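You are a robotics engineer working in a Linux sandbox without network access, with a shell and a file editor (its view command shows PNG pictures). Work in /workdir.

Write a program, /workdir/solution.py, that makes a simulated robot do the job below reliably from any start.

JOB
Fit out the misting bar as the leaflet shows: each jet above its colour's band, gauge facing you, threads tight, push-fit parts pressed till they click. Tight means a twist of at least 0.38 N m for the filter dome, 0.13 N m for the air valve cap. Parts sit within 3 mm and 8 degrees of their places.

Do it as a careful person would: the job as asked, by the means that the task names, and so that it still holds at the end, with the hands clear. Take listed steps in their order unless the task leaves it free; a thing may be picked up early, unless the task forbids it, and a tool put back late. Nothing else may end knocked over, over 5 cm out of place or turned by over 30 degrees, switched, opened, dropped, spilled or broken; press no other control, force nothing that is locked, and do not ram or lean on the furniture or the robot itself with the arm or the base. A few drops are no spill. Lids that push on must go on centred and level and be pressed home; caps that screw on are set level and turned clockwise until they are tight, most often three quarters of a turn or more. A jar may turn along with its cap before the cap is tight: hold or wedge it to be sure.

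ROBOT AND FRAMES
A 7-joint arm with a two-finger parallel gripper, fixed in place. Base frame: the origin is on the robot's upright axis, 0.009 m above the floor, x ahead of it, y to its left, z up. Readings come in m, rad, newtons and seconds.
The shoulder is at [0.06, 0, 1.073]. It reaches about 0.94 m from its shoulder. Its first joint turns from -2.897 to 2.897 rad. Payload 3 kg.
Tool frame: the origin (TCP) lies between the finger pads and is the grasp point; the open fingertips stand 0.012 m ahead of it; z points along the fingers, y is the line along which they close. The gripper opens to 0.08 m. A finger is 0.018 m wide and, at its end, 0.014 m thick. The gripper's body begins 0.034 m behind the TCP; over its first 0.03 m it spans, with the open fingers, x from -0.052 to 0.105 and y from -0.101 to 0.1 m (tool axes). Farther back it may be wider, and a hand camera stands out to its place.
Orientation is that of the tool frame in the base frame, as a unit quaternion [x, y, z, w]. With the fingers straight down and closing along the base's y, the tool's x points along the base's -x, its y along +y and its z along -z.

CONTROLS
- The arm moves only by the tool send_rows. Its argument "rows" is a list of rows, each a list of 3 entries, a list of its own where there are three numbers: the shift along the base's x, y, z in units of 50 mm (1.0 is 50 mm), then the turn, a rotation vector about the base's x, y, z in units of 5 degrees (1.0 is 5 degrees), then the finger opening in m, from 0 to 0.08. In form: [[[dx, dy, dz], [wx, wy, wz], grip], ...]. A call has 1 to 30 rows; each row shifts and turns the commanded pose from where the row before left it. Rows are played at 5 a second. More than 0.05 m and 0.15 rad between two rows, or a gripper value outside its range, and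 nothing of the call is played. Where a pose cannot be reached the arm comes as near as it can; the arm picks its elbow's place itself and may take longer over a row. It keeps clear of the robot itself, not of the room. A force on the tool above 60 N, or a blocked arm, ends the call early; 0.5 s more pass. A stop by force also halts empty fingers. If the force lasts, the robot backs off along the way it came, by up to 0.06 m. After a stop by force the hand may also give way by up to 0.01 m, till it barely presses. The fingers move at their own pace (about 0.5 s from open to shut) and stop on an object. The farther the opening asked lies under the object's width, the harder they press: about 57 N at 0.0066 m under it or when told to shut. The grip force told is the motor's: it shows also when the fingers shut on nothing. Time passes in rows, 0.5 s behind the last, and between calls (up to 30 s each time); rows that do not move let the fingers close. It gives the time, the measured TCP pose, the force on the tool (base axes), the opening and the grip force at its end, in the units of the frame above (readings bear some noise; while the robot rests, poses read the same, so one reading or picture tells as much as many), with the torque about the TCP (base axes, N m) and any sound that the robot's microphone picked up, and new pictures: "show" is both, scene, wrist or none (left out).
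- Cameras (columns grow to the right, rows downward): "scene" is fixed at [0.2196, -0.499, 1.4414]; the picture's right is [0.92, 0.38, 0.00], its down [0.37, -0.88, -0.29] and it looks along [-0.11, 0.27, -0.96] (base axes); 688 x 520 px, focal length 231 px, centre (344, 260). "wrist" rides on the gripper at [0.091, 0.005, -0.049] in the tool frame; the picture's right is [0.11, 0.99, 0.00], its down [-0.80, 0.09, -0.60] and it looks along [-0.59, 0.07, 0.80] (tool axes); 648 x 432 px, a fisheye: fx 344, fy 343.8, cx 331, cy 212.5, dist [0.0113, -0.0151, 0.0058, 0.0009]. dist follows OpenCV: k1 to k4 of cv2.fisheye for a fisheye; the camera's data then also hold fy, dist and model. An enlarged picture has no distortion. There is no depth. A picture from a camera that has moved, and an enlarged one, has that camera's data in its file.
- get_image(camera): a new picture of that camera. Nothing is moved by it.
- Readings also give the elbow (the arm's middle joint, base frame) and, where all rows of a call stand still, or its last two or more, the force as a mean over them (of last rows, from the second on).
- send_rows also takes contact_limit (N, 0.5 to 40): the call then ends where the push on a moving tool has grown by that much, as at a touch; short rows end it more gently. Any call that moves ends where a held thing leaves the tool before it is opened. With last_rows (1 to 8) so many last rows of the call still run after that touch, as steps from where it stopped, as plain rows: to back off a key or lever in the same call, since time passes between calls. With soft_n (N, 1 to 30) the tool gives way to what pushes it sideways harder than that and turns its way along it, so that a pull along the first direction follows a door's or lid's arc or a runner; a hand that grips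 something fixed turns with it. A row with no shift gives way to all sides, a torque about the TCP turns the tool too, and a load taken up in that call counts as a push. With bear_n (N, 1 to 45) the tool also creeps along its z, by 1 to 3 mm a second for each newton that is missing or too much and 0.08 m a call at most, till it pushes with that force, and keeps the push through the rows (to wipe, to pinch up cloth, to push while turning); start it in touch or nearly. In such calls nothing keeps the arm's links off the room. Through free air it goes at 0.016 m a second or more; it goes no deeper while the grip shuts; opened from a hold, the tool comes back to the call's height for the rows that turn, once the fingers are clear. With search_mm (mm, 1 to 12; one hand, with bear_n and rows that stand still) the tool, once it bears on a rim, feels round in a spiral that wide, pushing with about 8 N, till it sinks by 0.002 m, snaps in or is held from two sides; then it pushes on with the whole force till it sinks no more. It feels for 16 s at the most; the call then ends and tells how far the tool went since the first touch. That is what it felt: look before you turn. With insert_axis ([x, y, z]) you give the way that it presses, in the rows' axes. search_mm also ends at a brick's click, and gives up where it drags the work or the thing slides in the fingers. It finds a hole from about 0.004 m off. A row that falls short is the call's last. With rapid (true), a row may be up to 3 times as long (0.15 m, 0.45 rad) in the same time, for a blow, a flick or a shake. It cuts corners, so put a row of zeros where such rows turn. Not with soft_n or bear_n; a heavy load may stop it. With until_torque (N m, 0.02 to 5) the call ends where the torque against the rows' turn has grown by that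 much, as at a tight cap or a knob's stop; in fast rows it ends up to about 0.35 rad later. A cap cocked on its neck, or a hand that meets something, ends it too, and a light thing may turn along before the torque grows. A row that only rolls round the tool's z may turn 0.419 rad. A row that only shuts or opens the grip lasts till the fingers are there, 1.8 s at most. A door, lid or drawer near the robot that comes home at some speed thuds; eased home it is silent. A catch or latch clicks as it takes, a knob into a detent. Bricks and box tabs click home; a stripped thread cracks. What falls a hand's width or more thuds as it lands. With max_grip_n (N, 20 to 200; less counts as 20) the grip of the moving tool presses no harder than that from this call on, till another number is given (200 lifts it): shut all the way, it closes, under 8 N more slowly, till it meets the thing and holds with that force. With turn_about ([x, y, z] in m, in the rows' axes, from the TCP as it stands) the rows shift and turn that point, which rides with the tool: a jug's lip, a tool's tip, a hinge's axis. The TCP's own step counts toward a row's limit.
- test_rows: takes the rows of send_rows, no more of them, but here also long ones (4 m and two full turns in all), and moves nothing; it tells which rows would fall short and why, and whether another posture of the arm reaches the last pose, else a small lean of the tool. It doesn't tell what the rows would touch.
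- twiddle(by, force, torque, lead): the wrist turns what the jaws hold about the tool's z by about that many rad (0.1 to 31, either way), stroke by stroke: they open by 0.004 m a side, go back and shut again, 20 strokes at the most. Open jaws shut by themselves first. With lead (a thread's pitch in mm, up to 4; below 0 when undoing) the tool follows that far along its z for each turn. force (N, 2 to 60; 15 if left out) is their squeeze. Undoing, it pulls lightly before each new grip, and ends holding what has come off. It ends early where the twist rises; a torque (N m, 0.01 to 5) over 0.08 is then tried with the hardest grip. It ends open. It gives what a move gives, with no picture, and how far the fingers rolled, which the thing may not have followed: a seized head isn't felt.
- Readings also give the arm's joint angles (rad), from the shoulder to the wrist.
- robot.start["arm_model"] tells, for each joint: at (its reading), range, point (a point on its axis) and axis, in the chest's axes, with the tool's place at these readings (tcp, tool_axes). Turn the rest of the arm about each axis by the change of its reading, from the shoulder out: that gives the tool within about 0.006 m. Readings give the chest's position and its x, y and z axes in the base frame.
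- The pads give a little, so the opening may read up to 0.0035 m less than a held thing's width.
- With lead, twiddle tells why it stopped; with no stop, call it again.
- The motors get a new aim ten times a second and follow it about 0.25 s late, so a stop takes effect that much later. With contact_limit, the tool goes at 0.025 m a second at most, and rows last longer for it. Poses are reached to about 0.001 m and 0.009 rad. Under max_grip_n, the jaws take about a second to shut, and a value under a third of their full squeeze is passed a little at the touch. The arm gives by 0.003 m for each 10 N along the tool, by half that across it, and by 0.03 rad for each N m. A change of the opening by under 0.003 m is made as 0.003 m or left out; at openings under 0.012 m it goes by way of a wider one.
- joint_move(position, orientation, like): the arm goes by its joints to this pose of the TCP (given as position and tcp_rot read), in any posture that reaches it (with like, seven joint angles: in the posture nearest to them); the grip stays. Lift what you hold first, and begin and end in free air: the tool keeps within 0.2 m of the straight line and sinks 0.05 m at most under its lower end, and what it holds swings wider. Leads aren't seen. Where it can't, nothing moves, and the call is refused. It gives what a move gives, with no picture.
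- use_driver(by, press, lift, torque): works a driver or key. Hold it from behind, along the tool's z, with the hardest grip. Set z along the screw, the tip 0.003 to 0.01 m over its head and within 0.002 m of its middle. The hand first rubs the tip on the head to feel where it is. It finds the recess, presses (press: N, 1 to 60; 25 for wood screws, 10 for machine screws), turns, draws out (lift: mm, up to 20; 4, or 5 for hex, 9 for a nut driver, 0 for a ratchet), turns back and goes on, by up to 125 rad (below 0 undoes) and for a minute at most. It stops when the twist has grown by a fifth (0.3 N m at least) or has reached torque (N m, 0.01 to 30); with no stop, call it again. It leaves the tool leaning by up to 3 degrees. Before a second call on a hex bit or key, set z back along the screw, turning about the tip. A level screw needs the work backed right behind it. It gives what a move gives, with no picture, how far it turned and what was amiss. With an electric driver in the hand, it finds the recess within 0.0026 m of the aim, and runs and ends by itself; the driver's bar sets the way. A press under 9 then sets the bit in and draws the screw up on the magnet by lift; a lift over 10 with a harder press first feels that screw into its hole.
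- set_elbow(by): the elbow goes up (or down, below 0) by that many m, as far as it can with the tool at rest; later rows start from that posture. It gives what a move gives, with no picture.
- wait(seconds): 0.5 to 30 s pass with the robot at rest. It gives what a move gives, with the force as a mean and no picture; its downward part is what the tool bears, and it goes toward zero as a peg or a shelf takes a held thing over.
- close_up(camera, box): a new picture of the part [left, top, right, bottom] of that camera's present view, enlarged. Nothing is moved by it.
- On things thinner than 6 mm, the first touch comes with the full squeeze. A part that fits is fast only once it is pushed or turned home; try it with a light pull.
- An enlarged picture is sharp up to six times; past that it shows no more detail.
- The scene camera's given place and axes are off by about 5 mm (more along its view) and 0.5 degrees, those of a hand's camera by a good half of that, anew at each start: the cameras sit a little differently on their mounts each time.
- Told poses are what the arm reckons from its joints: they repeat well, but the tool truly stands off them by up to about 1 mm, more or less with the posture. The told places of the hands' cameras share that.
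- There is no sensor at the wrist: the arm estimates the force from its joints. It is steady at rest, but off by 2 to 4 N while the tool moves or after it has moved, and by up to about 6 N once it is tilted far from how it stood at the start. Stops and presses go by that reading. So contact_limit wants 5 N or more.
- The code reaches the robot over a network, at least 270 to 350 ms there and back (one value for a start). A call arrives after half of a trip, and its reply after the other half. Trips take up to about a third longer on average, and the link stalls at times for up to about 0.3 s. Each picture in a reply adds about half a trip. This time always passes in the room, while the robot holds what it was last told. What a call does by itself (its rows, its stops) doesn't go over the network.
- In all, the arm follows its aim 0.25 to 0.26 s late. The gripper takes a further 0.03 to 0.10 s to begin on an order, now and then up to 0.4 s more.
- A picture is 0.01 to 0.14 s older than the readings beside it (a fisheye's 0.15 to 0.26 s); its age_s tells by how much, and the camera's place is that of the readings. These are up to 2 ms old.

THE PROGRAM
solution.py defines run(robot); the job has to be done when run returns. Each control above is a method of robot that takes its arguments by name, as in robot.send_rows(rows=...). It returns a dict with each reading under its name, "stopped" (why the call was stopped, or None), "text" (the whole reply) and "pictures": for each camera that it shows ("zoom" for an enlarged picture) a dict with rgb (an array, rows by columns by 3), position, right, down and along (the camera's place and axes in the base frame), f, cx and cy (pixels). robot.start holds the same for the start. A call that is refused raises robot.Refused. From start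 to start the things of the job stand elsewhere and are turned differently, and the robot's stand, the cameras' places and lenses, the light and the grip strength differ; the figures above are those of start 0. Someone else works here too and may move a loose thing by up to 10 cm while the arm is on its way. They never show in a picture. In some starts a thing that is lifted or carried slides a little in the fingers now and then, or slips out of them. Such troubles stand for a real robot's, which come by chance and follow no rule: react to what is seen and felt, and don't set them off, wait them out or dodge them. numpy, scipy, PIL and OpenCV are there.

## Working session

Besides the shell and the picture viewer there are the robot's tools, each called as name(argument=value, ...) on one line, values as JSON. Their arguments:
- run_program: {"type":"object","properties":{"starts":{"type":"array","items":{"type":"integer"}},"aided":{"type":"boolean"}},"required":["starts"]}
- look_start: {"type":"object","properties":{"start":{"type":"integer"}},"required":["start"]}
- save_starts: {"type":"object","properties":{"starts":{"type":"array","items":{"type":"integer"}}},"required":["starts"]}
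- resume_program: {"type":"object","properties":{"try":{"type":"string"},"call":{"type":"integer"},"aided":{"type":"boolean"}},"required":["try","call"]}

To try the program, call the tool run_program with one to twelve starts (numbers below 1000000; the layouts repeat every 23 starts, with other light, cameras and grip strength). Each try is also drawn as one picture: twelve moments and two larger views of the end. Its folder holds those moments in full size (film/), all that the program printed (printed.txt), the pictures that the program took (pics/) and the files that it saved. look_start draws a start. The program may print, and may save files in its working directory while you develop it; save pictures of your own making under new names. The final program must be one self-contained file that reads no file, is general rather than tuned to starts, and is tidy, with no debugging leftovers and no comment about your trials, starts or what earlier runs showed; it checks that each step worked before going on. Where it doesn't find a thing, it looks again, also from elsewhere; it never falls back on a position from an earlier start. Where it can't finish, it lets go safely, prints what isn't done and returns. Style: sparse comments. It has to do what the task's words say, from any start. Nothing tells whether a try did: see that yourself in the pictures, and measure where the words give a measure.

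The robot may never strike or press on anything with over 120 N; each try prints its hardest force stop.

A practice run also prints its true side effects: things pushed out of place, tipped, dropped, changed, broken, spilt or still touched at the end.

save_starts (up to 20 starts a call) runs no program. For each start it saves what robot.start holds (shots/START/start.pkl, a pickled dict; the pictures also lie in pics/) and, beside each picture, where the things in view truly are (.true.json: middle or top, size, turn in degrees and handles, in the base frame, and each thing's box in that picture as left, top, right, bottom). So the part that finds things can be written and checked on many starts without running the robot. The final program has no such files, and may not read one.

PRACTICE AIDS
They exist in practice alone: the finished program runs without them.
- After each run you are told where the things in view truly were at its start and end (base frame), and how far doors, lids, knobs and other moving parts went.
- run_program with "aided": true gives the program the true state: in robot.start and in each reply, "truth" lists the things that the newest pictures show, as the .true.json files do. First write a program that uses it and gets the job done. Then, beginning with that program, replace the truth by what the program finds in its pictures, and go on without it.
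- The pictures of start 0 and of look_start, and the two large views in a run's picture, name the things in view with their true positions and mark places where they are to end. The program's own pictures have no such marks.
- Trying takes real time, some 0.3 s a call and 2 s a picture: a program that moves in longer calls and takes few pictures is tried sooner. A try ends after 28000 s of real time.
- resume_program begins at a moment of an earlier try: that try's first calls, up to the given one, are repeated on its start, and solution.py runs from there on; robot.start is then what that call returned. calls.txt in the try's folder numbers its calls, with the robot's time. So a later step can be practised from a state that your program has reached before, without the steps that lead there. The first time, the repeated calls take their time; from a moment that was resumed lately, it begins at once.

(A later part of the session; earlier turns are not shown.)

```bash
cd /workdir && cat src/d_models.py src/f_bench.py
```

```text
# ---------------------------------------------------------------- the hand, the bar and the parts

SEEN_BOXES = 7
PAD_NOTCH = np.array([8.8, 0, 3.2]) * MM
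BENCH_HEIGHT = 0.735
PORT_X, PORT_TOP = np.array([0, 65, 130, 195]), 56
FIXTURES = {"gauge port": (-65, 58), "head": (-135, 70), "valve": (260, 78)}
PLATE = np.array([[-205, -44, 0], [314, 44, 8]])
CLAMPS = [np.array([[x - 5, -19, 0], [x + 5, 19, 18]]) for x in (-90, 32, 163, 226)]
RACK = np.array([[-115, -85, 0], [115, 25, 16]])
BOARD, BOARD_HOLE = np.array([[-40, -35, 0], [110, 35, 16]]), np.array([80, 0, 16])
GAUGE_CENTRE = UP * 44
RING_WALL = 24
ROUGHNESS = {"dome": 1.0 * MM, "cap": 0.7 * MM, "gauge": 0.6 * MM}
HOLDER_LEVEL = {"riser": 5, "ring": 25, "jet": 7}
SEARCH_ORDER = ("dome", "cap", "ring", "cartridge", "float", "gauge", "riser", "jet", "spreader")
COLOURS = ("blue", "orange", "green", "red")
ALONG_X = turn(EY * np.pi / 2)
ALONG_Y = turn(-EX * np.pi / 2)

# Heights in mm: where a part is gripped, how much higher will do, how deep it sits; the grip force in N.
Handling = namedtuple("Handling", "grip leeway depth force fixing")
HANDLING = {
    "float": Handling(34, 6.5, 26, 25, "loose"),
    "ring": Handling(0.5, 5.5, 11.4, 20, "loose"),
    "cartridge": Handling(52, 6.5, 10, 30, "loose"),
    "cap": Handling(12, 6.5, 10.2, 40, "thread"),
    "dome": Handling(40, 6.5, 8, 200, "thread"),
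    "gauge": Handling(44, 6.5, 12, 200, "click"),
    "riser": Handling(71, 7, 11, 200, "click"),
    "jet": Handling(16.5, 7, 9, 200, "click"),
    "spreader": Handling(16.9, 6.5, 8, 40, "click"),
}

PROFILES = {
    "port": [([(0, -11), (10.8, -11), (10.8, -3), (10, -3), (10, -1), (9, 0), (5, 0), (4.15, -0.9), (4.15, -10),
               (0, -10)], [3, 7])],
    "pipe": [([(0, -203), (8, -203), (8, -189), (14.5, -189)]
              + [(r, x + dx) for x in (-65, *PORT_X, 260) for r, dx in ((14, -18), (16, -18), (16, 18), (14, 18))]
              + [(14, 287), (17, 287), (17, 305), (0, 305)], [], Pose(UP * 28 * MM, ALONG_X))],
    "holder": [([(0, 0), (30, 0), (30, 16), (0, 16)], [])],
    "peg": [([(0, -9), (23.5, -9), (23.5, 0), (20.3, 0), (20.3, 5), (19, 6.5), (0, 6.5)], [])],
    "gauge port": [([(0, -12), (11, -12), (11, -1), (10, 0), (6.8, 0), (5.93, -0.9), (5.93, -11), (0, -11)], [5])],
    "head": [([(0, -62), (26.7, -62), (26.7, -11.9), (26.4, -11.6), (21.5, -11.6), (21.5, -0.9), (20.6, 0), (16.3, 0),
               (15.6, -0.7), (15.6, -10), (0, -10)], [2, 5, 8])],
    "valve": [([(0, -35), (15, -35), (15, -1), (14, 0), (12, 0), (10.9, -1), (10.9, -30), (0, -30)], [5])],
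    "float": [([(0, 0), (8, 0), (10, 2), (10, 34), (8, 36), (0, 36)], [])],
    "ring": [([(22.4, 0), (26.4, 0), (26.4, 3.5), (22.4, 3.5)], [])],
    "cartridge": [([(11.5, 0), (14, 0), (15, 1), (15, 5), (14.3, 5), (14.3, 28), (15, 28), (15, 32), (14.3, 32),
                    (14.3, 55), (15, 55), (15, 59), (14, 60), (11.5, 60)], [0, 4, 5, 8, 9, 13])],
    "cap": [([(15.5, 0), (19, 0), (19, 18.7), (15, 24.6), (2.9, 24.6), (2.9, 21.5), (13, 21.5), (15.5, 17)], [0, 4])],
    "dome": [([(22, 0), (26, 0), (26, 13.3), (24.3, 15.5), (23.4, 57), (18.5, 64.3), (0, 64.3), (0, 61), (17, 61),
               (22, 13)], [0])],
    "gauge": [([(0, 0), (4.8, 0), (5.75, 1), (5.75, 12), (8.7, 12), (8.7, 24), (0, 24)], []),
              ([(0, -11), (20.6, -11), (22, -9.6), (22, 9.6), (20.6, 11), (0, 11)], [1, 4], Pose(GAUGE_CENTRE * MM, ALONG_Y))],
    "riser": [([(0, 0), (3.2, 0), (4, 0.8), (4, 11), (7.5, 11), (7.5, 14), (6, 15), (6, 63), (8, 66), (8, 78), (7, 79),
                (4.9, 79), (4.1, 78.2), (4.1, 69), (0, 69)], [12])],
    "jet": [([(0, 0), (3.2, 0), (4, 0.8), (4, 9), (8.6, 9), (8.6, 21.2), (7.1, 23), (3, 23), (3, 30), (2.2, 31),
              (0, 31)], [])],
    "spreader": [([(3.1, 0), (6.7, 0), (7.4, 0.7), (7.4, 10.3), (5.1, 12.3), (10.5, 16.2), (10.5, 17.8), (0, 17.8),
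                   (0, 9), (3.1, 9)], [0, 3, 6])],
}


@lru_cache
def make_shapes(scale):
    return {name: Shape(*[Lathe(*spec, scale=scale) for spec in specs]) for name, specs in PROFILES.items()}


def hand_boxes(opening):
    """The hand as boxes (low corner, high corner) in tool axes; the fingertips come first."""
    w = opening / 2 / MM
    boxes = []
    for x, y0, y1, z0, z1 in ((9, 0, 13.5, -5, 12), (9.5, 5, 20, -15, -5), (10.5, 8, 26, -34, -15)):
        boxes += [((-x, w + y0, z0), (x, w + y1, z1)), ((-x, -w - y1, z0), (x, -w - y0, z1))]
    boxes += [((-19, -101, -55), (19, 101, -35)), ((-26, -104, -104), (26, 104, -55)),
              ((-53, -16, -81), (0, 16, -42)), ((66, -20, -84), (96, 20, -44)), ((96, -20, -84), (108, 20, -55)),
              ((25, -10, -100), (70, 10, -62)), ((-46, -46, -260), (46, 46, -88)),
              ((-56, -56, -160), (0, 0, -105)), ((-68, -68, -160), (-10, -10, -108)),
              ((-82, -82, -160), (-28, -28, -110)), ((-62, -62, -270), (62, 62, -160))]
    return np.array(boxes) * MM


# ---------------------------------------------------------------- what is on the bench

HUES = {"blue": (222, 25), "green": (138, 25), "orange": (21, 12), "red": (-1, 18), "yellow": (46, 9)}
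STOCK = [("float", "yellow"), ("ring", "red"), ("cartridge", "yellow"), ("cap", "red"), ("dome", "black"),
         ("gauge", "grey")] + [("riser", "black"), ("spreader", "grey")] * 4 + [("jet", c) for c in COLOURS]
FIXED_PLACES = (("float", "valve"), ("ring", "head"), ("cartridge", "head"), ("cap", "valve"), ("dome", "head"),
                ("gauge", "gauge port"))
LYING_PITCH = {"spreader": 0.19, "dome": -0.02}
WORK_AREA = np.array([[-0.56, -0.36], [0.66, 0.26]])
LEAFLET_LEAN = np.radians(31)


def hsv(rgb):
    return cv2.cvtColor(np.float32(rgb).reshape(1, -1, 3), cv2.COLOR_RGB2HSV)[0].T.reshape((3,) + np.shape(rgb)[:-1])


def ramp(x, zero, one):
    return np.clip((x - zero) / (one - zero), 0, 1)


def warmth(rgb):
    return (rgb[..., 0] - rgb[..., 2]) / (rgb[..., 0] + rgb[..., 2] + 0.05)


class Part:
    def __init__(self, kind, colour, shape):
        self.kind, self.colour, self.shape = kind, colour, shape
        self.name = f"{colour} jet" if kind == "jet" else kind
        self.pose = self.hue = self.last = self.safe_at = None
        self.fitted = False


class Slot:
    """The place of one part: in or on the mouth of its host, a (shape, pose) pair."""

    def __init__(self, kind, host, mm, name=None):
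        self.kind, self.host, self.name = kind, host, name or kind
        self.depth = HANDLING[kind].depth * mm
        self.mouth = host[1](UP * host[0].height)
        self.seat = Pose(self.mouth - UP * self.depth, host[1].R)


class Bench:
    """The bar, the parts and the things round them, as far as they have been seen."""

    def __init__(self, bar, scale, views):
        self.bar, self.mm, self.shapes = bar, MM * scale, make_shapes(scale)
        self.level = bar.p[2]
        self.parts = [Part(kind, colour, self.shapes[kind]) for kind, colour in STOCK]
        self.ports = [Pose(bar(np.array([x, 0, PORT_TOP]) * self.mm), bar.R) for x in PORT_X]
        self.sites = {name: Pose(bar(np.array([x, 0, top]) * self.mm), bar.R) for name, (x, top) in FIXTURES.items()}
        self.rack = self.board = self.leaflet = self.wood = None
        self.front = WORK_AREA[0, 1]
        rim = np.array([heading(a) for a in np.arange(12) * np.pi / 6]) * 7 * self.mm
        self.white = self.colour_at([(view, port.p + rim) for view in views for port in self.ports])
        self.bands = self.read_bands(views)

    def slots(self):
        """Every place to be filled, in the leaflet's order."""
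        def stacked(kind, below, names):
            return [Slot(kind, (self.shapes[s.kind], s.seat), self.mm, name) for s, name in zip(below, names)]

        fixed = [Slot(kind, (self.shapes[site], self.sites[site]), self.mm) for kind, site in FIXED_PLACES]
        risers = [Slot("riser", (self.shapes["port"], port), self.mm) for port in self.ports]
        jets = stacked("jet", risers, [f"{band} jet" for band in self.bands])
        return fixed + risers + jets + stacked("spreader", jets, [None] * 4)

    @staticmethod
    def colour_at(spots):
        seen = [sample(view.smooth(0.8), view.project(points))[view.inside(view.project(points), 2)
                                                               & ~behind_hand(view, points)] for view, points in spots]
        return np.median(np.concatenate(seen), 0)

    def read_bands(self, views):
        """The band colour of each port; the light shifts all four hues alike."""
        hues = []
        for port in self.ports:
            spots = [(view, np.array([port.p + (heading(azimuth(view.cam.p - port.p) + a) * 10.8 - UP * 7) * self.mm
                                      for a in np.linspace(-0.7, 0.7, 7)])) for view in views]
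            hues.append(hsv(self.colour_at(spots) / self.white)[0])

        def mismatch(order):
            off = wrap(np.radians(np.array(hues) - [HUES[colour][0] for colour in order]))
            return off.var() + 0.1 * off.mean() ** 2

        return min(permutations(COLOURS), key=mismatch)

    def tint(self, colour):
        """A function that tells, from 0 to 1, how much pixels have that colour."""
        def share(rgb):
            rgb = rgb / self.white
            hue, saturation, value = hsv(rgb)
            if colour in HUES:
                middle, width = HUES[colour]
                pale = 0.28 if middle > 90 else np.clip(hsv(self.wood)[1] + 0.04, 0.42, 0.54)
                off = np.abs((hue - middle + 180) % 360 - 180)
                return ramp(off, width + 3, width - 2) * ramp(saturation, pale, pale + 0.13)
            if colour == "black":
                return ramp((rgb[..., 0] - rgb[..., 2]) / (self.wood[0] - self.wood[2]), 0.5, 0.2) * ramp(value, 0.72, 0.5)
            return ramp(warmth(rgb) / warmth(self.wood), 0.7, 0.1) * ramp(value, 0.35, 0.55)

        return share

    def slabs(self):
        """The flat things on the bench, each as a frame and two corners in it."""
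        known = [(self.bar, PLATE), (self.rack, RACK), (self.board, BOARD)] + [(self.bar, clamp) for clamp in CLAMPS]
        return [(frame, corners * self.mm) for frame, corners in known if frame]

    def support(self, point):
        tops = [high[2] for frame, (low, high) in self.slabs()
                if np.all(((frame.local(point) > low) & (frame.local(point) < high))[:2])]
        return self.level + max(tops, default=0)

    def solids(self, *but):
        """The bar's fittings and the parts, as (shape, pose) pairs."""
        return ([(self.shapes["pipe"], self.bar)] + [(self.shapes["port"], port) for port in self.ports]
                + [(self.shapes[name], pose) for name, pose in self.sites.items()]
                + [(part.shape, part.pose) for part in self.parts if part.pose and part not in but])

    def holder(self, part, pose):
        """What hides some of a part that stands in the rack or on the peg."""
        foot = HOLDER_LEVEL.get(part.kind, np.inf) * self.mm + self.level
        if pose.axis[2] < 0.9 or abs(pose.p[2] - foot) > 7 * MM:
            return []
        if part.kind == "ring":
            return [(self.shapes["peg"], Pose([*pose.p[:2], foot]))]
        return [(self.shapes["holder"], Pose([*pose.p[:2], self.level]))]

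    def likeness(self, view, part, pose, others):
        """How well the picture bears out that the part is at that pose, from 0 to 1, and how much of it shows."""
        slack = ROUGHNESS.get(part.kind, 0.35 * MM)
        match = Match(view, part.shape, pose, max(MM, 1.5 * slack), others)
        if match.share < 0.3 or match.outline.sum() < 8:
            return 0.0, 0.0
        inside = sample(view.smooth(0.8), match.uv - max(1.2 * MM / match.pixel, 2) * match.n)
        edges = match.support(slack).mean()
        colour = self.tint(part.colour)(inside).mean() / (0.45 if part.kind in ("float", "ring", "cap", "jet") else 0.2)
        stem = match.P[:, 2] < 21 * self.mm
        if part.kind == "gauge" and stem.sum() > 15:  # its mirror sides make weak edges, so the brass stem counts too
            hue, saturation, _ = hsv(inside[stem] / self.white)
            edges *= 0.7 + 0.55 * ramp(np.mean((np.abs(hue - 44) < 14) & (saturation > hsv(self.wood)[1] + 0.1)), 0.1, 0.4)
        return edges * min(1, colour), match.share

    def stances(self, part):
        """The ways in which a part can rest: its rotation, and how high its foot is if it is in its holder."""
        upright = [turn(UP * a) for a in np.arange(12) * np.pi / 12] if part.kind == "gauge" else [np.eye(3)]
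        ways = [(R, None) for R in upright if part.kind not in ("riser", "jet")]
        if part.kind in HOLDER_LEVEL:
            ways.append((np.eye(3), HOLDER_LEVEL[part.kind] * self.mm))
        if part.kind in ("cap", "dome", "spreader"):
            ways.append((turn(EX * np.pi), None))
        if part.kind != "ring":
            lying = turn(EY * (np.pi / 2 - LYING_PITCH.get(part.kind, 0))) @ turn(UP * np.pi / 2)
            count = {"riser": 72, "gauge": 72, "dome": 48, "spreader": 16, "cap": 16}.get(part.kind, 24)
            ways += [(turn(UP * a) @ lying, None) for a in np.arange(count) * 2 * np.pi / count]
        return ways

    def resting(self, view, uv, shape, R, foot):
        middle = R @ shape.middle
        if foot is None:
            height = middle[2] - (shape.points @ R[2]).min()
            height += self.support(view.at_height(uv, self.level + height + 4 * MM))
        else:
            height = self.level + foot + middle[2]
        return Pose(view.at_height(uv, height) - middle, R)

    def recognise(self, view, part, uv, radius):
        """The likeliest pose of the part within radius of that pixel, with its likeness."""
        shape = part.shape
        point = view.at_height(uv, self.level + shape.reach)
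        others = [(s, p) for s, p in self.solids(part)
                  if norm(p(s.middle) - point) < s.reach + shape.reach + radius + 0.06]
        hunt = Hunt(view, shape, point, radius, None if part.colour == "grey" else self.tint(part.colour))
        tries = [(*hunt.best(self.resting(view, uv, shape, *way)), way) for way in self.stances(part)]
        tries.sort(key=lambda t: -t[0])
        best, spread = (0.0, None), [3 * MM, 3 * MM, 1.5 * MM, 0.06, 0.06, 0.15]
        for score, spot, way in tries[:4] + [t for t in tries[4:] if t[2][0][2, 2] > 0.9][:1]:
            if score < max(0.14, 0.65 * tries[0][0]):
                continue
            start = self.resting(view, spot, shape, *way)
            round_it = others + self.holder(part, start)
            pose = fit([view], shape, start, spread, round_it, (4 * MM,) + FINE)
            likeness, share = self.likeness(view, part, pose, round_it)
            likeness *= min(1, 0.7 + share ** 2)
            if likeness > best[0] and abs((pose(shape.middle) - start(shape.middle))[2]) < 0.012:
                best = (likeness, pose)
        return best

    def confirm(self, view, part, pose):
        """The part's pose in a close view, given where it should be, or None."""
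        middle = pose(part.shape.middle)
        others = [(s, p) for s, p in self.solids(part) if norm(p(s.middle) - middle) < s.reach + 0.1] + self.holder(part, pose)
        starts = [pose]
        if part.kind == "jet" and pose.axis[2] < 0.7:
            starts.append(pose.turned(turn(UP * np.pi), pose(UP * 16 * self.mm)))
        fits = [fit([view], part.shape, start, [3 * MM, 3 * MM, MM, 0.05, 0.05, 0.15], others, (4 * MM,) + FINE) for start in starts]
        best = max([(self.likeness(view, part, found, others)[0], found) for found in fits], key=lambda b: b[0])
        if best[0] < 0.65:
            best = max(best, self.recognise(view, part, view.project(middle), 0.016), key=lambda b: b[0])
        self.score = best
        if best[0] < 0.45:
            return None
        flipped = part.kind == "gauge" and best[1].R[:, 1] @ pose.R[:, 1] < 0
        return best[1] * Pose(R=turn(UP * np.pi * flipped))

    def in_mouth(self, view, part, seat):
        """The part's pose if it stands on or straight above the seat, or None."""
        others = [(s, p) for s, p in self.solids(part) if norm(p(s.middle) - seat.p) < s.reach + 0.1]
        axes = turn(UP * azimuth(seat.p - view.cam.p))
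        fits = [fit([view], part.shape, seat.shifted(UP * rise * MM), [1e-6, 1.5 * MM, 2 * MM, 0.02, 0.01, 0.1], others, FINE, axes)
                for rise in (0, 2.5, 5, 7.5, 10)]
        best = max([(self.likeness(view, part, found, others)[0], found) for found in fits], key=lambda b: b[0])
        self.score = best
        return best[1] if best[0] > 0.55 else None

    def borne_out(self, views, part, pose):
        """The part's mean likeness in those of the views that show its place, or 1 if none does."""
        others = self.solids(part) + self.holder(part, pose)
        scores = [self.likeness(view, part, fit([view], part.shape, pose, [1.5 * MM] * 3 + [0.04] * 3, others,
                                                (3.5 * MM,) + FINE), others)
                  for view in views if view.inside(view.project(pose(part.shape.middle)), 35)]
        likeness, share = np.array(scores + [(1, 0.01)]).T
        return np.average(likeness, weights=share ** 2)

    def blobs(self, view, part):
        """Patches of the part's colour and size that no known thing accounts for: (strength, pixel)."""
        step = 3
        uv = np.stack(np.meshgrid(*[np.arange(1, n, step) for n in view.size]), -1)
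        rgb = sample(view.smooth(1.5), uv)
        colour = self.tint(part.colour)(rgb).astype(np.float32)
        if part.colour == "grey":
            colour *= np.minimum(rgb.mean(2) / np.median(rgb), 1.5)
        points = view.at_height(uv, self.level + part.shape.reach)
        on_bar = self.bar.local(points)[..., :2]
        free = np.all((on_bar > (WORK_AREA[0, 0], self.front - 0.012)) & (on_bar < WORK_AREA[1]), -1)
        free[free] = ~behind_hand(view, points[free])
        free = free.astype(np.uint8)
        clouds = [pose(shape.points[::5]) for shape, pose in self.solids() if shape is not self.shapes["peg"]]
        for cloud in clouds + [self.leaflet_face(0.03)]:
            cloud = cloud[unit(cloud - view.cam.p) @ view.cam.axis > 0.3]
            if len(cloud) > 2:
                cv2.fillConvexPoly(free, cv2.convexHull(np.int32(view.project(cloud) / step)), 0)
        free = cv2.erode(free, None)
        size = 0.7 * part.shape.radius / view.pixel(points[len(points) // 2, points.shape[1] // 2]) / step
        colour *= free if part.colour != "grey" else 1
        contrast = cv2.GaussianBlur(colour, (0, 0), size) - cv2.GaussianBlur(colour, (0, 0), 2.5 * size)
        contrast = contrast * free / {"ring": 0.25, "cartridge": 0.5}.get(part.kind, 1)
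        found = []
        while len(found) < 10:
            _, strength, _, spot = cv2.minMaxLoc(contrast)
            if strength < 0.07:
                break
            found.append((strength, uv[spot[::-1]]))
            cv2.circle(contrast, spot, int(2.5 * size) + 2, 0, -1)
        if part.kind == "spreader":  # grey on grey makes no patch
            plate = view.project(self.bar([np.array([x, y, 20]) * self.mm for x in range(-195, 315, 36) for y in (-32, 32)]))
            found += [(0.1, spot) for spot in plate[view.inside(plate, 60)]]
        if part.kind == "riser":  # they stand in a row
            row = [p.pose(p.shape.middle) for p in self.parts if p.kind == "riser" and p.pose and not p.fitted]
            beside = [view.project(a + unit(b - a) * side * self.mm) for a, b in zip(row, row[1:] + row[:1]) for side in (-60, 60)]
            found += [(0.24, spot) for spot in beside if view.inside(spot, 40)]
        return found

    def search(self, views, kinds=None, faintest=0.07):
        """Looks in the views for the parts whose place is not known."""
        for weakest, enough in ((0.25, 0.72), (faintest, 0.6)):
            tried = {}
            for part in sorted(self.parts, key=lambda p: SEARCH_ORDER.index(p.kind)):
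                if part.pose or (kinds and part.kind not in kinds):
                    continue
                if part.name not in tried:
                    blobs = [(strength * view.centrality(uv), view, uv)
                             for view in views for strength, uv in self.blobs(view, part) if strength > weakest]
                    tried[part.name] = iter(sorted(blobs, key=lambda b: -b[0])[:120 if part.kind == "spreader" else 25])
                for _, view, uv in tried[part.name]:
                    if any(other.pose and other.name == part.name and view.covers(other, uv) for other in self.parts):
                        continue
                    likeness, pose = self.recognise(view, part, uv, max(part.shape.reach, 0.02))
                    needed = enough + 0.12 * (part.kind == "spreader")
                    plain = likeness > 0.75 and part.colour != "grey"
                    if (likeness > needed and not self.taken(part, pose)
                            and (bo := self.borne_out([] if plain else [v for v in views if v is not view], part, pose)) > needed - 0.1):
                        part.pose, part.seen = pose, (likeness, view, bo)
                        if part.kind == "gauge":
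                            self.find_dial(views, part)
                        break
        self.tell_red_from_orange(views)

    def tell_red_from_orange(self, views):
        jets = [part for part in self.parts if part.name in ("orange jet", "red jet")]
        for jet in jets:
            if jet.pose and jet.hue is None:
                body = jet.pose(jet.shape.points[::7] * [0.6, 0.6, 0.2] + UP * 13 * self.mm)
                jet.hue = wrap(np.radians(hsv(self.colour_at([(view, body) for view in views]) / self.white)[0]))
        orange, red = jets
        if orange.pose and red.pose and orange.hue < red.hue:
            orange.pose, orange.hue, red.pose, red.hue = red.pose, red.hue, orange.pose, orange.hue

    def taken(self, part, pose):
        """Whether something else is already there."""
        points, middle = pose(part.shape.points[::3]), pose(part.shape.middle)
        for shape, other in self.solids(part):
            if norm(other(shape.middle) - middle) < shape.reach + part.shape.reach:
                inside = (shape.crossings(other.local(points), np.ones(3)) > 0).sum(1) % 2
                if inside.mean() > (0.08 if part.kind == "spreader" else 0.3):
                    return True
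        return any(other.pose and other is not part and not other.fitted
                   and norm(other.pose(other.shape.middle) - middle) < 0.012 for other in self.parts)

    def find_dial(self, views, gauge):
        """Turns the gauge's frame so that the face with the marks on it looks along -y."""
        centre = GAUGE_CENTRE * self.mm
        sights = [(unit(gauge.pose.local(view.cam.p) - centre)[1], view) for view in views
                  if view.inside(view.project(gauge.pose(centre)), 30)]
        side, view = max(sights, key=lambda s: abs(s[0]), default=(0, None))
        if abs(side) < 0.3:
            return
        x, z = np.meshgrid(*[np.arange(-17, 17, 0.5)] * 2)
        face = gauge.pose(centre + np.stack([x, 0 * x + 11 * np.sign(side), z], -1) * self.mm)
        grey = cv2.GaussianBlur(sample(view.smooth(0.8), view.project(face)).mean(2), (0, 0), 0.8)
        marks = 1 - grey / (cv2.morphologyEx(grey, cv2.MORPH_CLOSE, np.ones((11, 11))) + 1e-6)
        self.marks = (side, np.percentile(marks[np.hypot(x, z) < 14], 90))
        if (self.marks[1] > 0.07) == (side > 0):
            gauge.pose = gauge.pose * Pose(R=turn(UP * np.pi))

    def leaflet_face(self, step):
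        if self.leaflet is None:
            return np.zeros((0, 3))
        frame, width = self.leaflet
        x, z = np.meshgrid(np.linspace(0, width, int(width / step) + 2), np.arange(0, 0.38, step))
        return frame(np.stack([x, z * np.tan(LEAFLET_LEAN), z], -1).reshape(-1, 3))

    def map_top(self, views):
        """Finds the colour of the bench top, its front edge and the foot of the leaflet."""
        cell, low, high = 4 * MM, np.array([-0.45, -0.45]), (0.55, 0.32)
        plans = [plan_view(view, self.bar, low, high, cell) for view in views]
        x, y = np.meshgrid(np.arange(low[0], high[0], cell), np.arange(low[1], high[1], cell))
        self.wood = np.median(np.concatenate([rgb[seen & (np.abs(y + 0.08) < 0.15)] for rgb, seen in plans]), 0) / self.white
        seen = np.any([seen for _, seen in plans], 0)
        wood = np.any([seen & (warmth(rgb / self.white) > 0.55 * warmth(self.wood)) for rgb, seen in plans], 0)
        self.front = y[np.argmax(wood.sum(1) > 0.6 * seen.sum(1) + 10), 0]
        paper = np.float32(np.where(wood, -1, seen & (y > PLATE[1, 1] * self.mm + 0.008)))
        best, middle = 0.7, tuple((np.array([0.06, 0.13]) - low) / cell)
        for yaw in np.arange(-30, 31):
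            warp = cv2.getRotationMatrix2D(middle, float(yaw), 1)
            level = cv2.warpAffine(paper, warp, paper.shape[::-1])
            band = cv2.blur(level, (91, 5))
            _, score, _, (u, v) = cv2.minMaxLoc(band[6:] - band[:-6])
            if score > best:
                gaps = np.flatnonzero(np.r_[True, level[v + 4:v + 10, 1:-1].mean(0) < -0.3, True])
                left, right = min(gaps[gaps <= u].max(), u - 45), max(gaps[gaps >= u].min(), u + 45)
                corner = cv2.invertAffineTransform(warp) @ [left, v + 3, 1] * cell + low
                best = score
                self.leaflet = (self.bar * Pose([*corner, 0], turn(UP * np.radians(yaw))), (right - left) * cell)

    def map_holders(self, views):
        """Places the rack by the risers that stand in it, and the ring's board by the hole beside the ring."""
        def standing(kind):
            return [p.pose.p for p in self.parts if p.kind == kind and p.pose and self.holder(p, p.pose)]

        feet = sorted(standing("riser"), key=lambda p: p @ self.bar.R[:, 0])
        if len(feet) == 4:
            self.rack = Pose([*np.mean(feet, 0)[:2], self.level], turn(UP * azimuth(feet[-1] - feet[0])))
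        for foot in standing("ring"):
            def darkness(yaw):
                hole = Pose([*foot[:2], self.level], turn(UP * yaw))(BOARD_HOLE * self.mm)
                rim = np.array([heading(a) for a in np.arange(8) * np.pi / 4]) * self.mm
                spots = [[(view, hole + r * rim) for view in views] for r in (2.5, 12)]
                return np.nan_to_num(self.colour_at(spots[0]).mean() / self.colour_at(spots[1]).mean(), nan=1)

            yaws = np.radians(np.arange(0, 360, 1.5))
            dark = np.array([darkness(yaw) for yaw in yaws])
            yaw = yaws[np.argmin(sum(np.roll(dark, k) for k in range(-2, 3)))]
            self.board = Pose([*foot[:2], self.level], turn(UP * yaw))
            self.sites["peg"] = Pose(self.board(UP * HOLDER_LEVEL["ring"] * self.mm))
```

```bash
cd /workdir && cat src/a_geom.py src/b_lathe.py src/c_view.py
```

```text
"""Fits out the misting bar: finds each part with the hand camera, stands it upright and seats it."""
from collections import namedtuple
from functools import cached_property, lru_cache
from heapq import heapify, heappop, heappush
from itertools import islice, permutations, product

import cv2
import numpy as np
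from scipy.optimize import least_squares
from scipy.spatial.transform import Rotation

MM = 0.001
EX, EY, UP = np.eye(3)


# ---------------------------------------------------------------- geometry

def unit(v):
    v = np.asarray(v, float)
    return v / (np.linalg.norm(v, axis=-1, keepdims=True) + 1e-12)


def norm(v):
    return float(np.linalg.norm(v))


def turn(rotvec):
    return cv2.Rodrigues(np.asarray(rotvec, float))[0]


def rotvec(R):
    return Rotation.from_matrix(R).as_rotvec()


def angle(a, b):
    return float(np.arctan2(norm(np.cross(a, b)), np.dot(a, b)))


def swing(a, b):
    """The shortest rotation that takes direction a to direction b."""
    axis = np.cross(a, b)
    if norm(axis) < 1e-9:
        axis = np.cross(a, EX if abs(a[0]) < 0.9 else EY)
    return turn(unit(axis) * angle(a, b))


def heading(azimuth):
    return np.array([np.cos(azimuth), np.sin(azimuth), 0.0])


def azimuth(v):
    return float(np.arctan2(v[1], v[0]))


def wrap(a):
    return (a + np.pi) % (2 * np.pi) - np.pi


class Pose:
    def __init__(self, p=(0, 0, 0), R=None):
        self.p = np.array(p, float)
        self.R = np.eye(3) if R is None else np.array(R, float)

    def __mul__(self, other):
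        return Pose(self.p + self.R @ other.p, self.R @ other.R)

    def __call__(self, points):
        return np.asarray(points) @ self.R.T + self.p

    @property
    def axis(self):
        return self.R[:, 2]

    def inv(self):
        return Pose(-self.p @ self.R, self.R.T)

    def local(self, points):
        return (np.asarray(points) - self.p) @ self.R

    def shifted(self, d):
        return Pose(self.p + d, self.R)

    def turned(self, R, about):
        return Pose(about + R @ (self.p - about), R @ self.R)


class Lathe:
    """A turned solid. The profile is (radius, height) in mm, counter-clockwise round the material;
    creases are the corners that also show where they are not on the outline."""

    def __init__(self, profile, creases=(), place=None, scale=1.0):
        self.v = np.array(profile, float) * MM * scale
        self.creases = list(creases)
        place = place or Pose()
        self.place = Pose(place.p * scale, place.R)
        self.d = np.roll(self.v, -1, 0) - self.v
        self.n = unit(np.stack([self.d[:, 1], -self.d[:, 0]], 1))

    def crossings(self, P, D):
        """Distances along the rays P + t D at which they pass the surface (nan where they don't)."""
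        (r0, h0), (dr, dh) = self.v.T, self.d.T
        flat = np.abs(dh) < 1e-6
        k = dr / np.where(flat, 1, dh)
        pz, dz = P[:, 2:], D[:, 2:]
        pp, pd, dd = [(a[:, :2] * b[:, :2]).sum(1, keepdims=True) for a, b in ((P, P), (P, D), (D, D))]
        rp = r0 + k * (pz - h0)
        a, b, c = dd - (k * dz) ** 2, pd - rp * k * dz, pp - rp ** 2
        with np.errstate(all="ignore"):
            root = np.sqrt(b * b - a * c)
            hits = []
            for t in ((-b + root) / a, (-b - root) / a):
                u = (pz + t * dz - h0) / dh
                hits.append(np.where(~flat & (u >= 0) & (u <= 1), t, np.nan))
            t = (h0 - pz) / dz
            u = (np.sqrt(pp + 2 * t * pd + t * t * dd) - r0) / dr
            hits.append(np.where(flat & (u >= 0) & (u <= 1), t, np.nan))
        return np.concatenate(hits, 1)

    def edges(self, eye, step):
        """Points, tangents and outward normals of the edges that may show from eye."""
        er, phi = np.hypot(eye[0], eye[1]), azimuth(eye)
        rows = []
        for i, ((r, h), d, n) in enumerate(zip(self.v, self.d, self.n)):
            before = self.n[i - 1]
            if r > 0:
                t = np.linspace(-np.pi, np.pi, max(12, int(2 * np.pi * r / step)), endpoint=False)
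                a, b = [m[0] * (er * np.cos(t) - r) + m[1] * (eye[2] - h) > 0 for m in (before, n)]
                convex = before[0] * n[1] - before[1] * n[0] > 0
                t = t[((a != b) & convex) | (a & b & (i in self.creases))]
                rows.append(np.column_stack([t, np.tile([r, h, 0, 0, 1, *unit(before + n), i], (len(t), 1))]))
            if abs(n[0]) > 1e-3 and max(r, r + d[0]) > 0:
                cos = (r - n[1] * (eye[2] - h) / n[0]) / max(er, 1e-6)
                count = int(np.hypot(*d) / step + 0.5)
                if abs(cos) < 1 and count:
                    u = (np.arange(count) + 0.5) / count
                    for t in (np.arccos(cos), -np.arccos(cos)):
                        rows.append(np.column_stack([np.full(count, t), r + u * d[0], h + u * d[1],
                                                     np.tile([*unit(d), 0, *n], (count, 1)), i + u]))
        t, r, h, tr, th, around, nr, nh, where = np.concatenate(rows).T
        c, s = np.cos(t + phi), np.sin(t + phi)
        return (np.stack([r * c, r * s, h], 1), np.stack([tr * c - around * s, tr * s + around * c, th], 1),
                np.stack([nr * c, nr * s, nh], 1), where)

    def surface(self, step):
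        points = []
        for v, d in zip(self.v, self.d):
            for u in np.arange(0, 1, step / max(np.hypot(*d), step)):
                r, h = v + u * d
                t = np.linspace(0, 2 * np.pi, int(2 * np.pi * r / step) + 1, endpoint=False)
                points.append(np.stack([r * np.cos(t), r * np.sin(t), np.full(len(t), h)], 1))
        return self.place(np.concatenate(points))


class Shape:
    """One or more turned solids in one frame; z is the way up once fitted."""

    def __init__(self, *lathes):
        self.lathes = lathes
        self.points = np.concatenate([lathe.surface(3 * MM) for lathe in lathes])
        low, self.height = self.points[:, 2].min(), self.points[:, 2].max()
        self.middle = UP * (low + self.height) / 2
        self.radius = np.hypot(*self.points[:, :2].T).max()
        self.reach = np.linalg.norm(self.points - self.middle, axis=1).max()

    @cached_property
    def skin(self):
        return np.concatenate([lathe.surface(1.5 * MM) for lathe in self.lathes])

    def crossings(self, P, eye):
        D = unit(eye - P)
        return np.concatenate([l.crossings(l.place.local(P), D @ l.place.R) for l in self.lathes], 1)

    def edges(self, eye, step):
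        """Visible edge points, their tangents and normals, and which of them lie on the outline."""
        found = []
        for k, lathe in enumerate(self.lathes):
            P, T, N, where = lathe.edges(lathe.place.local(eye), step)
            found.append((lathe.place(P), T @ lathe.place.R.T, N @ lathe.place.R.T, where + 100 * k))
        P, T, N, where = [np.concatenate(x) for x in zip(*found)]
        t = self.crossings(P + N * 0.05 * MM, eye)
        seen = ~(t > 0).any(1)
        self.where = where[seen]
        return P[seen], T[seen], N[seen], ~(t[seen] < 0).any(1)


# ---------------------------------------------------------------- pictures

FINE = (2 * MM, 1.2 * MM, 0.7 * MM)


class View:
    """A picture with its camera. mount is the hand camera's correction (shift, turn) in tool axes."""

    def __init__(self, pic, tool=None, mount=None, opening=0.08):
        self.rgb = pic["rgb"]
        self.f = np.array([pic["f"], pic.get("fy", pic["f"])])
        self.c = np.array([pic["cx"], pic["cy"]])
        self.dist = np.array(pic["dist"]) if pic.get("model") == "fisheye" else None
        self.told = Pose(pic["position"], np.array([pic["right"], pic["down"], pic["along"]]).T)
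        self.size = np.array(self.rgb.shape[1::-1])
        self.tool, self.opening, self.cam = tool, opening, self.told
        self.cache = {}
        if mount is not None:
            self.remount(mount)

    def remount(self, mount):
        R = self.tool.R
        self.cam = Pose(self.told.p + R @ mount[:3], turn(R @ mount[3:]) @ self.told.R)

    def bend(self, t):
        return 1 + sum(k * t ** (2 * i + 2) for i, k in enumerate(self.dist))

    def project(self, points):
        d = self.cam.local(points)
        if self.dist is None:
            xy = d[..., :2] / np.maximum(d[..., 2:], 1e-4)
        else:
            r = np.linalg.norm(d[..., :2], axis=-1, keepdims=True) + 1e-12
            t = np.arctan2(r, d[..., 2:])
            xy = d[..., :2] / r * t * self.bend(np.minimum(t, 1.4))
        return xy * self.f + self.c - 0.5

    def ray(self, uv):
        xy = (np.asarray(uv, float) + 0.5 - self.c) / self.f
        z = np.ones_like(xy[..., :1])
        if self.dist is not None:
            t = r = np.linalg.norm(xy, axis=-1, keepdims=True) + 1e-12
            for _ in range(6):
                t = r / self.bend(t)
            xy, z = xy / r * np.sin(t), np.cos(t)
        return unit(np.concatenate([xy, z], -1) @ self.cam.R.T)

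    def at_height(self, uv, z):
        d = self.ray(uv)
        return self.cam.p + d * (z - self.cam.p[2]) / np.minimum(d[..., 2:], -1e-3)

    def inside(self, uv, margin=0):
        return np.all((uv >= margin) & (uv <= self.size - 1 - margin), axis=-1)

    def centrality(self, uv):
        return 1 - 0.5 * np.abs(2 * uv / self.size - 1).max() ** 4

    def covers(self, part, uv):
        middle = part.pose(part.shape.middle)
        return norm(self.project(middle) - uv) * self.pixel(middle) < part.shape.radius

    def pixel(self, point):
        """The size of a pixel at that point, in m."""
        return norm(point - self.cam.p) / self.f[0]

    def smooth(self, sigma):
        if sigma not in self.cache:
            self.cache[sigma] = cv2.GaussianBlur(self.rgb.astype(np.float32), (0, 0), sigma)
        return self.cache[sigma]


def sample(image, uv):
    uv = np.asarray(uv, np.float32)
    flat = uv.reshape(len(uv), -1, 2)
    out = cv2.remap(image, flat, None, cv2.INTER_LINEAR, borderMode=cv2.BORDER_REPLICATE)
    return out.reshape(uv.shape[:-1] + image.shape[2:])


def hidden(points, eye, others):
    """Which points lie behind one of the (shape, pose) pairs."""
    out = np.zeros(len(points), bool)
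    for shape, pose in others:
        middle = pose(shape.middle) - eye
        near = np.linalg.norm(np.cross(unit(points - eye), middle), axis=1) < shape.reach
        if near.any():
            out[near] |= (shape.crossings(pose.local(points[near]), pose.local(eye)) > 0.3 * MM).any(1)
    return out


def behind_hand(view, points):
    if view.tool is None or not len(points):
        return np.zeros(len(points), bool)
    eye, ends = view.tool.local(view.cam.p), view.tool.local(points)
    out = np.zeros(len(points), bool)
    near = unit(ends - eye)[:, 0] < -0.6
    rays = ends[near] - eye + 1e-12
    for low, high in hand_boxes(view.opening)[:SEEN_BOXES]:
        a, b = (low - 0.7 * MM - eye) / rays, (high + 0.7 * MM - eye) / rays
        out[near] |= np.maximum(np.minimum(a, b).max(1), 0) < np.minimum(np.maximum(a, b).min(1), 1)
    return out


class Match:
    """A shape's edges in one view, each with the strongest picture edges within reach (m) of it."""

    def __init__(self, view, shape, pose, reach, others=()):
        self.view = view
        self.pixel = view.pixel(pose(shape.middle))
        step = max(shape.reach / 28, 1.5 * self.pixel)
        P, T, N, outline = shape.edges(pose.local(view.cam.p), step)
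        W = pose(P)
        uv = view.project(W)
        keep = view.inside(uv, 4) & ~behind_hand(view, W) & ~hidden(W, view.cam.p, others)
        self.where = shape.where[keep]
        self.share = keep.mean()
        self.P, self.outline, self.uv = P[keep], outline[keep], uv[keep]
        self.count = int(keep.sum())
        if not self.count:
            return
        t = unit(view.project(pose(self.P + 1e-5 * T[keep])) - self.uv)
        n = t[:, ::-1] * [1, -1]
        self.n = n * np.sign(((view.project(pose(self.P + 1e-5 * N[keep])) - self.uv) * n).sum(1) + 1e-12)[:, None]
        span = max(reach / self.pixel, 3.5)
        blur = 0.8 if span < 14 else 1.5 if span < 40 else 3.0
        stride = blur * 0.6
        along = np.arange(-int(span / stride) - 2, int(span / stride) + 3) * stride
        line = self.uv[:, None] + along[:, None] * self.n[:, None]
        rgb = sum(sample(view.smooth(blur), line + k * 1.6 * blur * t[:, None]) for k in (-1, 0, 1)) / 3
        d = rgb[:, 2:] - rgb[:, :-2]
        grey = d.mean(2, keepdims=True)
        g = np.sqrt(grey[..., 0] ** 2 + 2 * ((d - grey) ** 2).sum(2))
        a, b, c = g[:, :-2], g[:, 1:-1], g[:, 2:]
        strength = np.where((b > a) & (b >= c), b / (rgb[:, 2:-2].mean(2) + 25), 0)
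        best = np.argsort(-strength, 1)[:, :3]
        a, b, c, self.strength = [np.take_along_axis(x, best, 1) for x in (a, b, c, strength)]
        self.offset = along[2:-2][best] + stride * np.clip(0.5 * (a - c) / np.minimum(a - 2 * b + c, -1e-6), -1, 1)
        self.weight = (np.clip((self.strength - 0.012) / 0.05, 0, 1)
                       * np.sqrt(self.strength / (self.strength[:, :1] + 1e-9)))

    def moved(self, pose):
        return ((self.view.project(pose(self.P)) - self.uv) * self.n).sum(1)

    def support(self, slack=0.35 * MM):
        width = max(slack / self.pixel, 0.8)
        return (np.sqrt(self.weight) * np.exp(-0.5 * (self.offset / width) ** 4)).max(1)


def align(scene, prior, reaches, others=()):
    """Finds the numbers x for which scene(x), a list of (view, shape, pose), lies on the pictures' edges."""
    prior = np.array(prior, float)
    x = np.zeros(len(prior))
    for reach in reaches:
        matches = [Match(view, shape, pose, reach, others) for view, shape, pose in scene(x)]
        used = [m for m in matches if m.count]
        if not used:
            break
        columns = []
        for nudge in np.diag(prior * 1e-3):
            columns.append(np.concatenate([m.moved(s[2]) for m, s in zip(matches, scene(x + nudge)) if m.count]) * 1e3)
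        J = np.array(columns).T
        offset, weight = [np.concatenate([getattr(m, k) for m in used]) for k in ("offset", "weight")]
        pixel = np.concatenate([np.full(m.count, m.pixel) for m in used])
        step = np.zeros(len(x))
        for narrow in (0.7, 0.5, 0.4, 0.3, 0.25, 0.2):
            sigma = np.maximum(reach * narrow / pixel, 0.7)
            w = weight * np.exp(-0.5 * ((offset - (J @ step)[:, None]) / sigma[:, None]) ** 2)
            w /= (w.sum(1, keepdims=True) + 0.15) * 4 * sigma[:, None] ** 2
            step = np.linalg.solve(J.T @ (J * w.sum(1)[:, None]) + np.eye(len(x)), J.T @ (w * offset).sum(1) - x / prior)
        x = x + step * prior
    return x


def fit(views, shape, pose, spread, others=(), reaches=FINE, axes=np.eye(3)):
    """The pose, shifted and turned onto the pictures' edges by about spread (m and rad along the axes)."""
    def moved(x):
        return pose.turned(turn(axes @ x[3:]), pose(shape.middle)).shifted(axes @ x[:3])

    return moved(align(lambda x: [(view, shape, moved(x)) for view in views], spread, reaches, others))


class Hunt:
    """Slides a shape's edges over a coarse crop of a view, up to radius (m) from a point."""

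    def __init__(self, view, shape, point, radius, tint=None, others=()):
        self.view, self.shape, self.others = view, shape, others
        pixel = view.pixel(point)
        self.cell = max(min(shape.reach / 24, shape.radius / 9), pixel)
        self.k = self.cell / pixel
        self.slide = int(radius / self.cell) + 1
        half = self.slide + int(1.9 * shape.reach / self.cell) + 4
        self.size = 2 * half + 1
        self.corner = view.project(point) - half * self.k
        uv = self.corner + np.stack(np.meshgrid(*[np.arange(self.size)] * 2), -1) * self.k
        rgb = sample(view.smooth(0.8 if self.k < 2.5 else 1.5 if self.k < 5 else 3.0), uv)
        seen = view.inside(uv, self.k).astype(np.float32)
        gy, gx = np.gradient(rgb, axis=(0, 1))
        ty, tx = np.gradient(tint(rgb).astype(np.float32)) if tint else (0 * seen, 0 * seen)
        level = rgb.mean(2) + 25
        turns = np.arange(16) * np.pi / 8
        slopes = []
        for a in turns[:8]:
            d = gx * np.float32(np.cos(a)) + gy * np.float32(np.sin(a))
            grey = d.mean(2, keepdims=True)
            slopes.append(np.sqrt(grey[..., 0] ** 2 + 2 * ((d - grey) ** 2).sum(2)) / level)
        edges = [np.maximum(slopes[i] - 1.5 * slopes[i - 4], 0) / (slopes[i] + 0.035) * seen for i in range(8)] * 2
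        steps = [np.clip(-2.2 * (tx * np.cos(a) + ty * np.sin(a)), -0.3, 1) * seen for a in turns]
        outlines = [(e + s) / 2 for e, s in zip(edges, steps)] if tint else edges
        self.maps = [cv2.GaussianBlur(m.astype(np.float32), (0, 0), 0.6) for m in edges + outlines]

    def best(self, pose):
        """The best score of the shape turned like pose, and the pixel of its middle there."""
        view, width = self.view, 2 * self.slide + 1
        P, T, N, outline = self.shape.edges(pose.local(view.cam.p), 1.6 * self.cell)
        uv = view.project(pose(P))
        n = (view.project(pose(P + 1e-5 * T)) - uv)[:, ::-1] * [1, -1]
        n *= np.sign(((view.project(pose(P + 1e-5 * N)) - uv) * n).sum(1) + 1e-18)[:, None]
        index = np.round(np.arctan2(n[:, 1], n[:, 0]) * 8 / np.pi).astype(int) % 16 + 16 * outline
        at = np.round((uv - self.corner) / self.k).astype(int) - self.slide
        keep = ((at >= 0) & (at + width <= self.size)).all(1)
        keep &= ~behind_hand(view, pose(P)) & ~hidden(pose(P), view.cam.p, self.others)
        total = np.zeros((width, width), np.float32)
        for (u, v), i in zip(at[keep], index[keep]):
            total += self.maps[i][v:v + width, u:u + width]
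        _, score, _, spot = cv2.minMaxLoc(total)
        return (score / max(keep.sum(), 0.5 * len(keep)),
                view.project(pose(self.shape.middle)) + (np.array(spot) - self.slide) * self.k)
```

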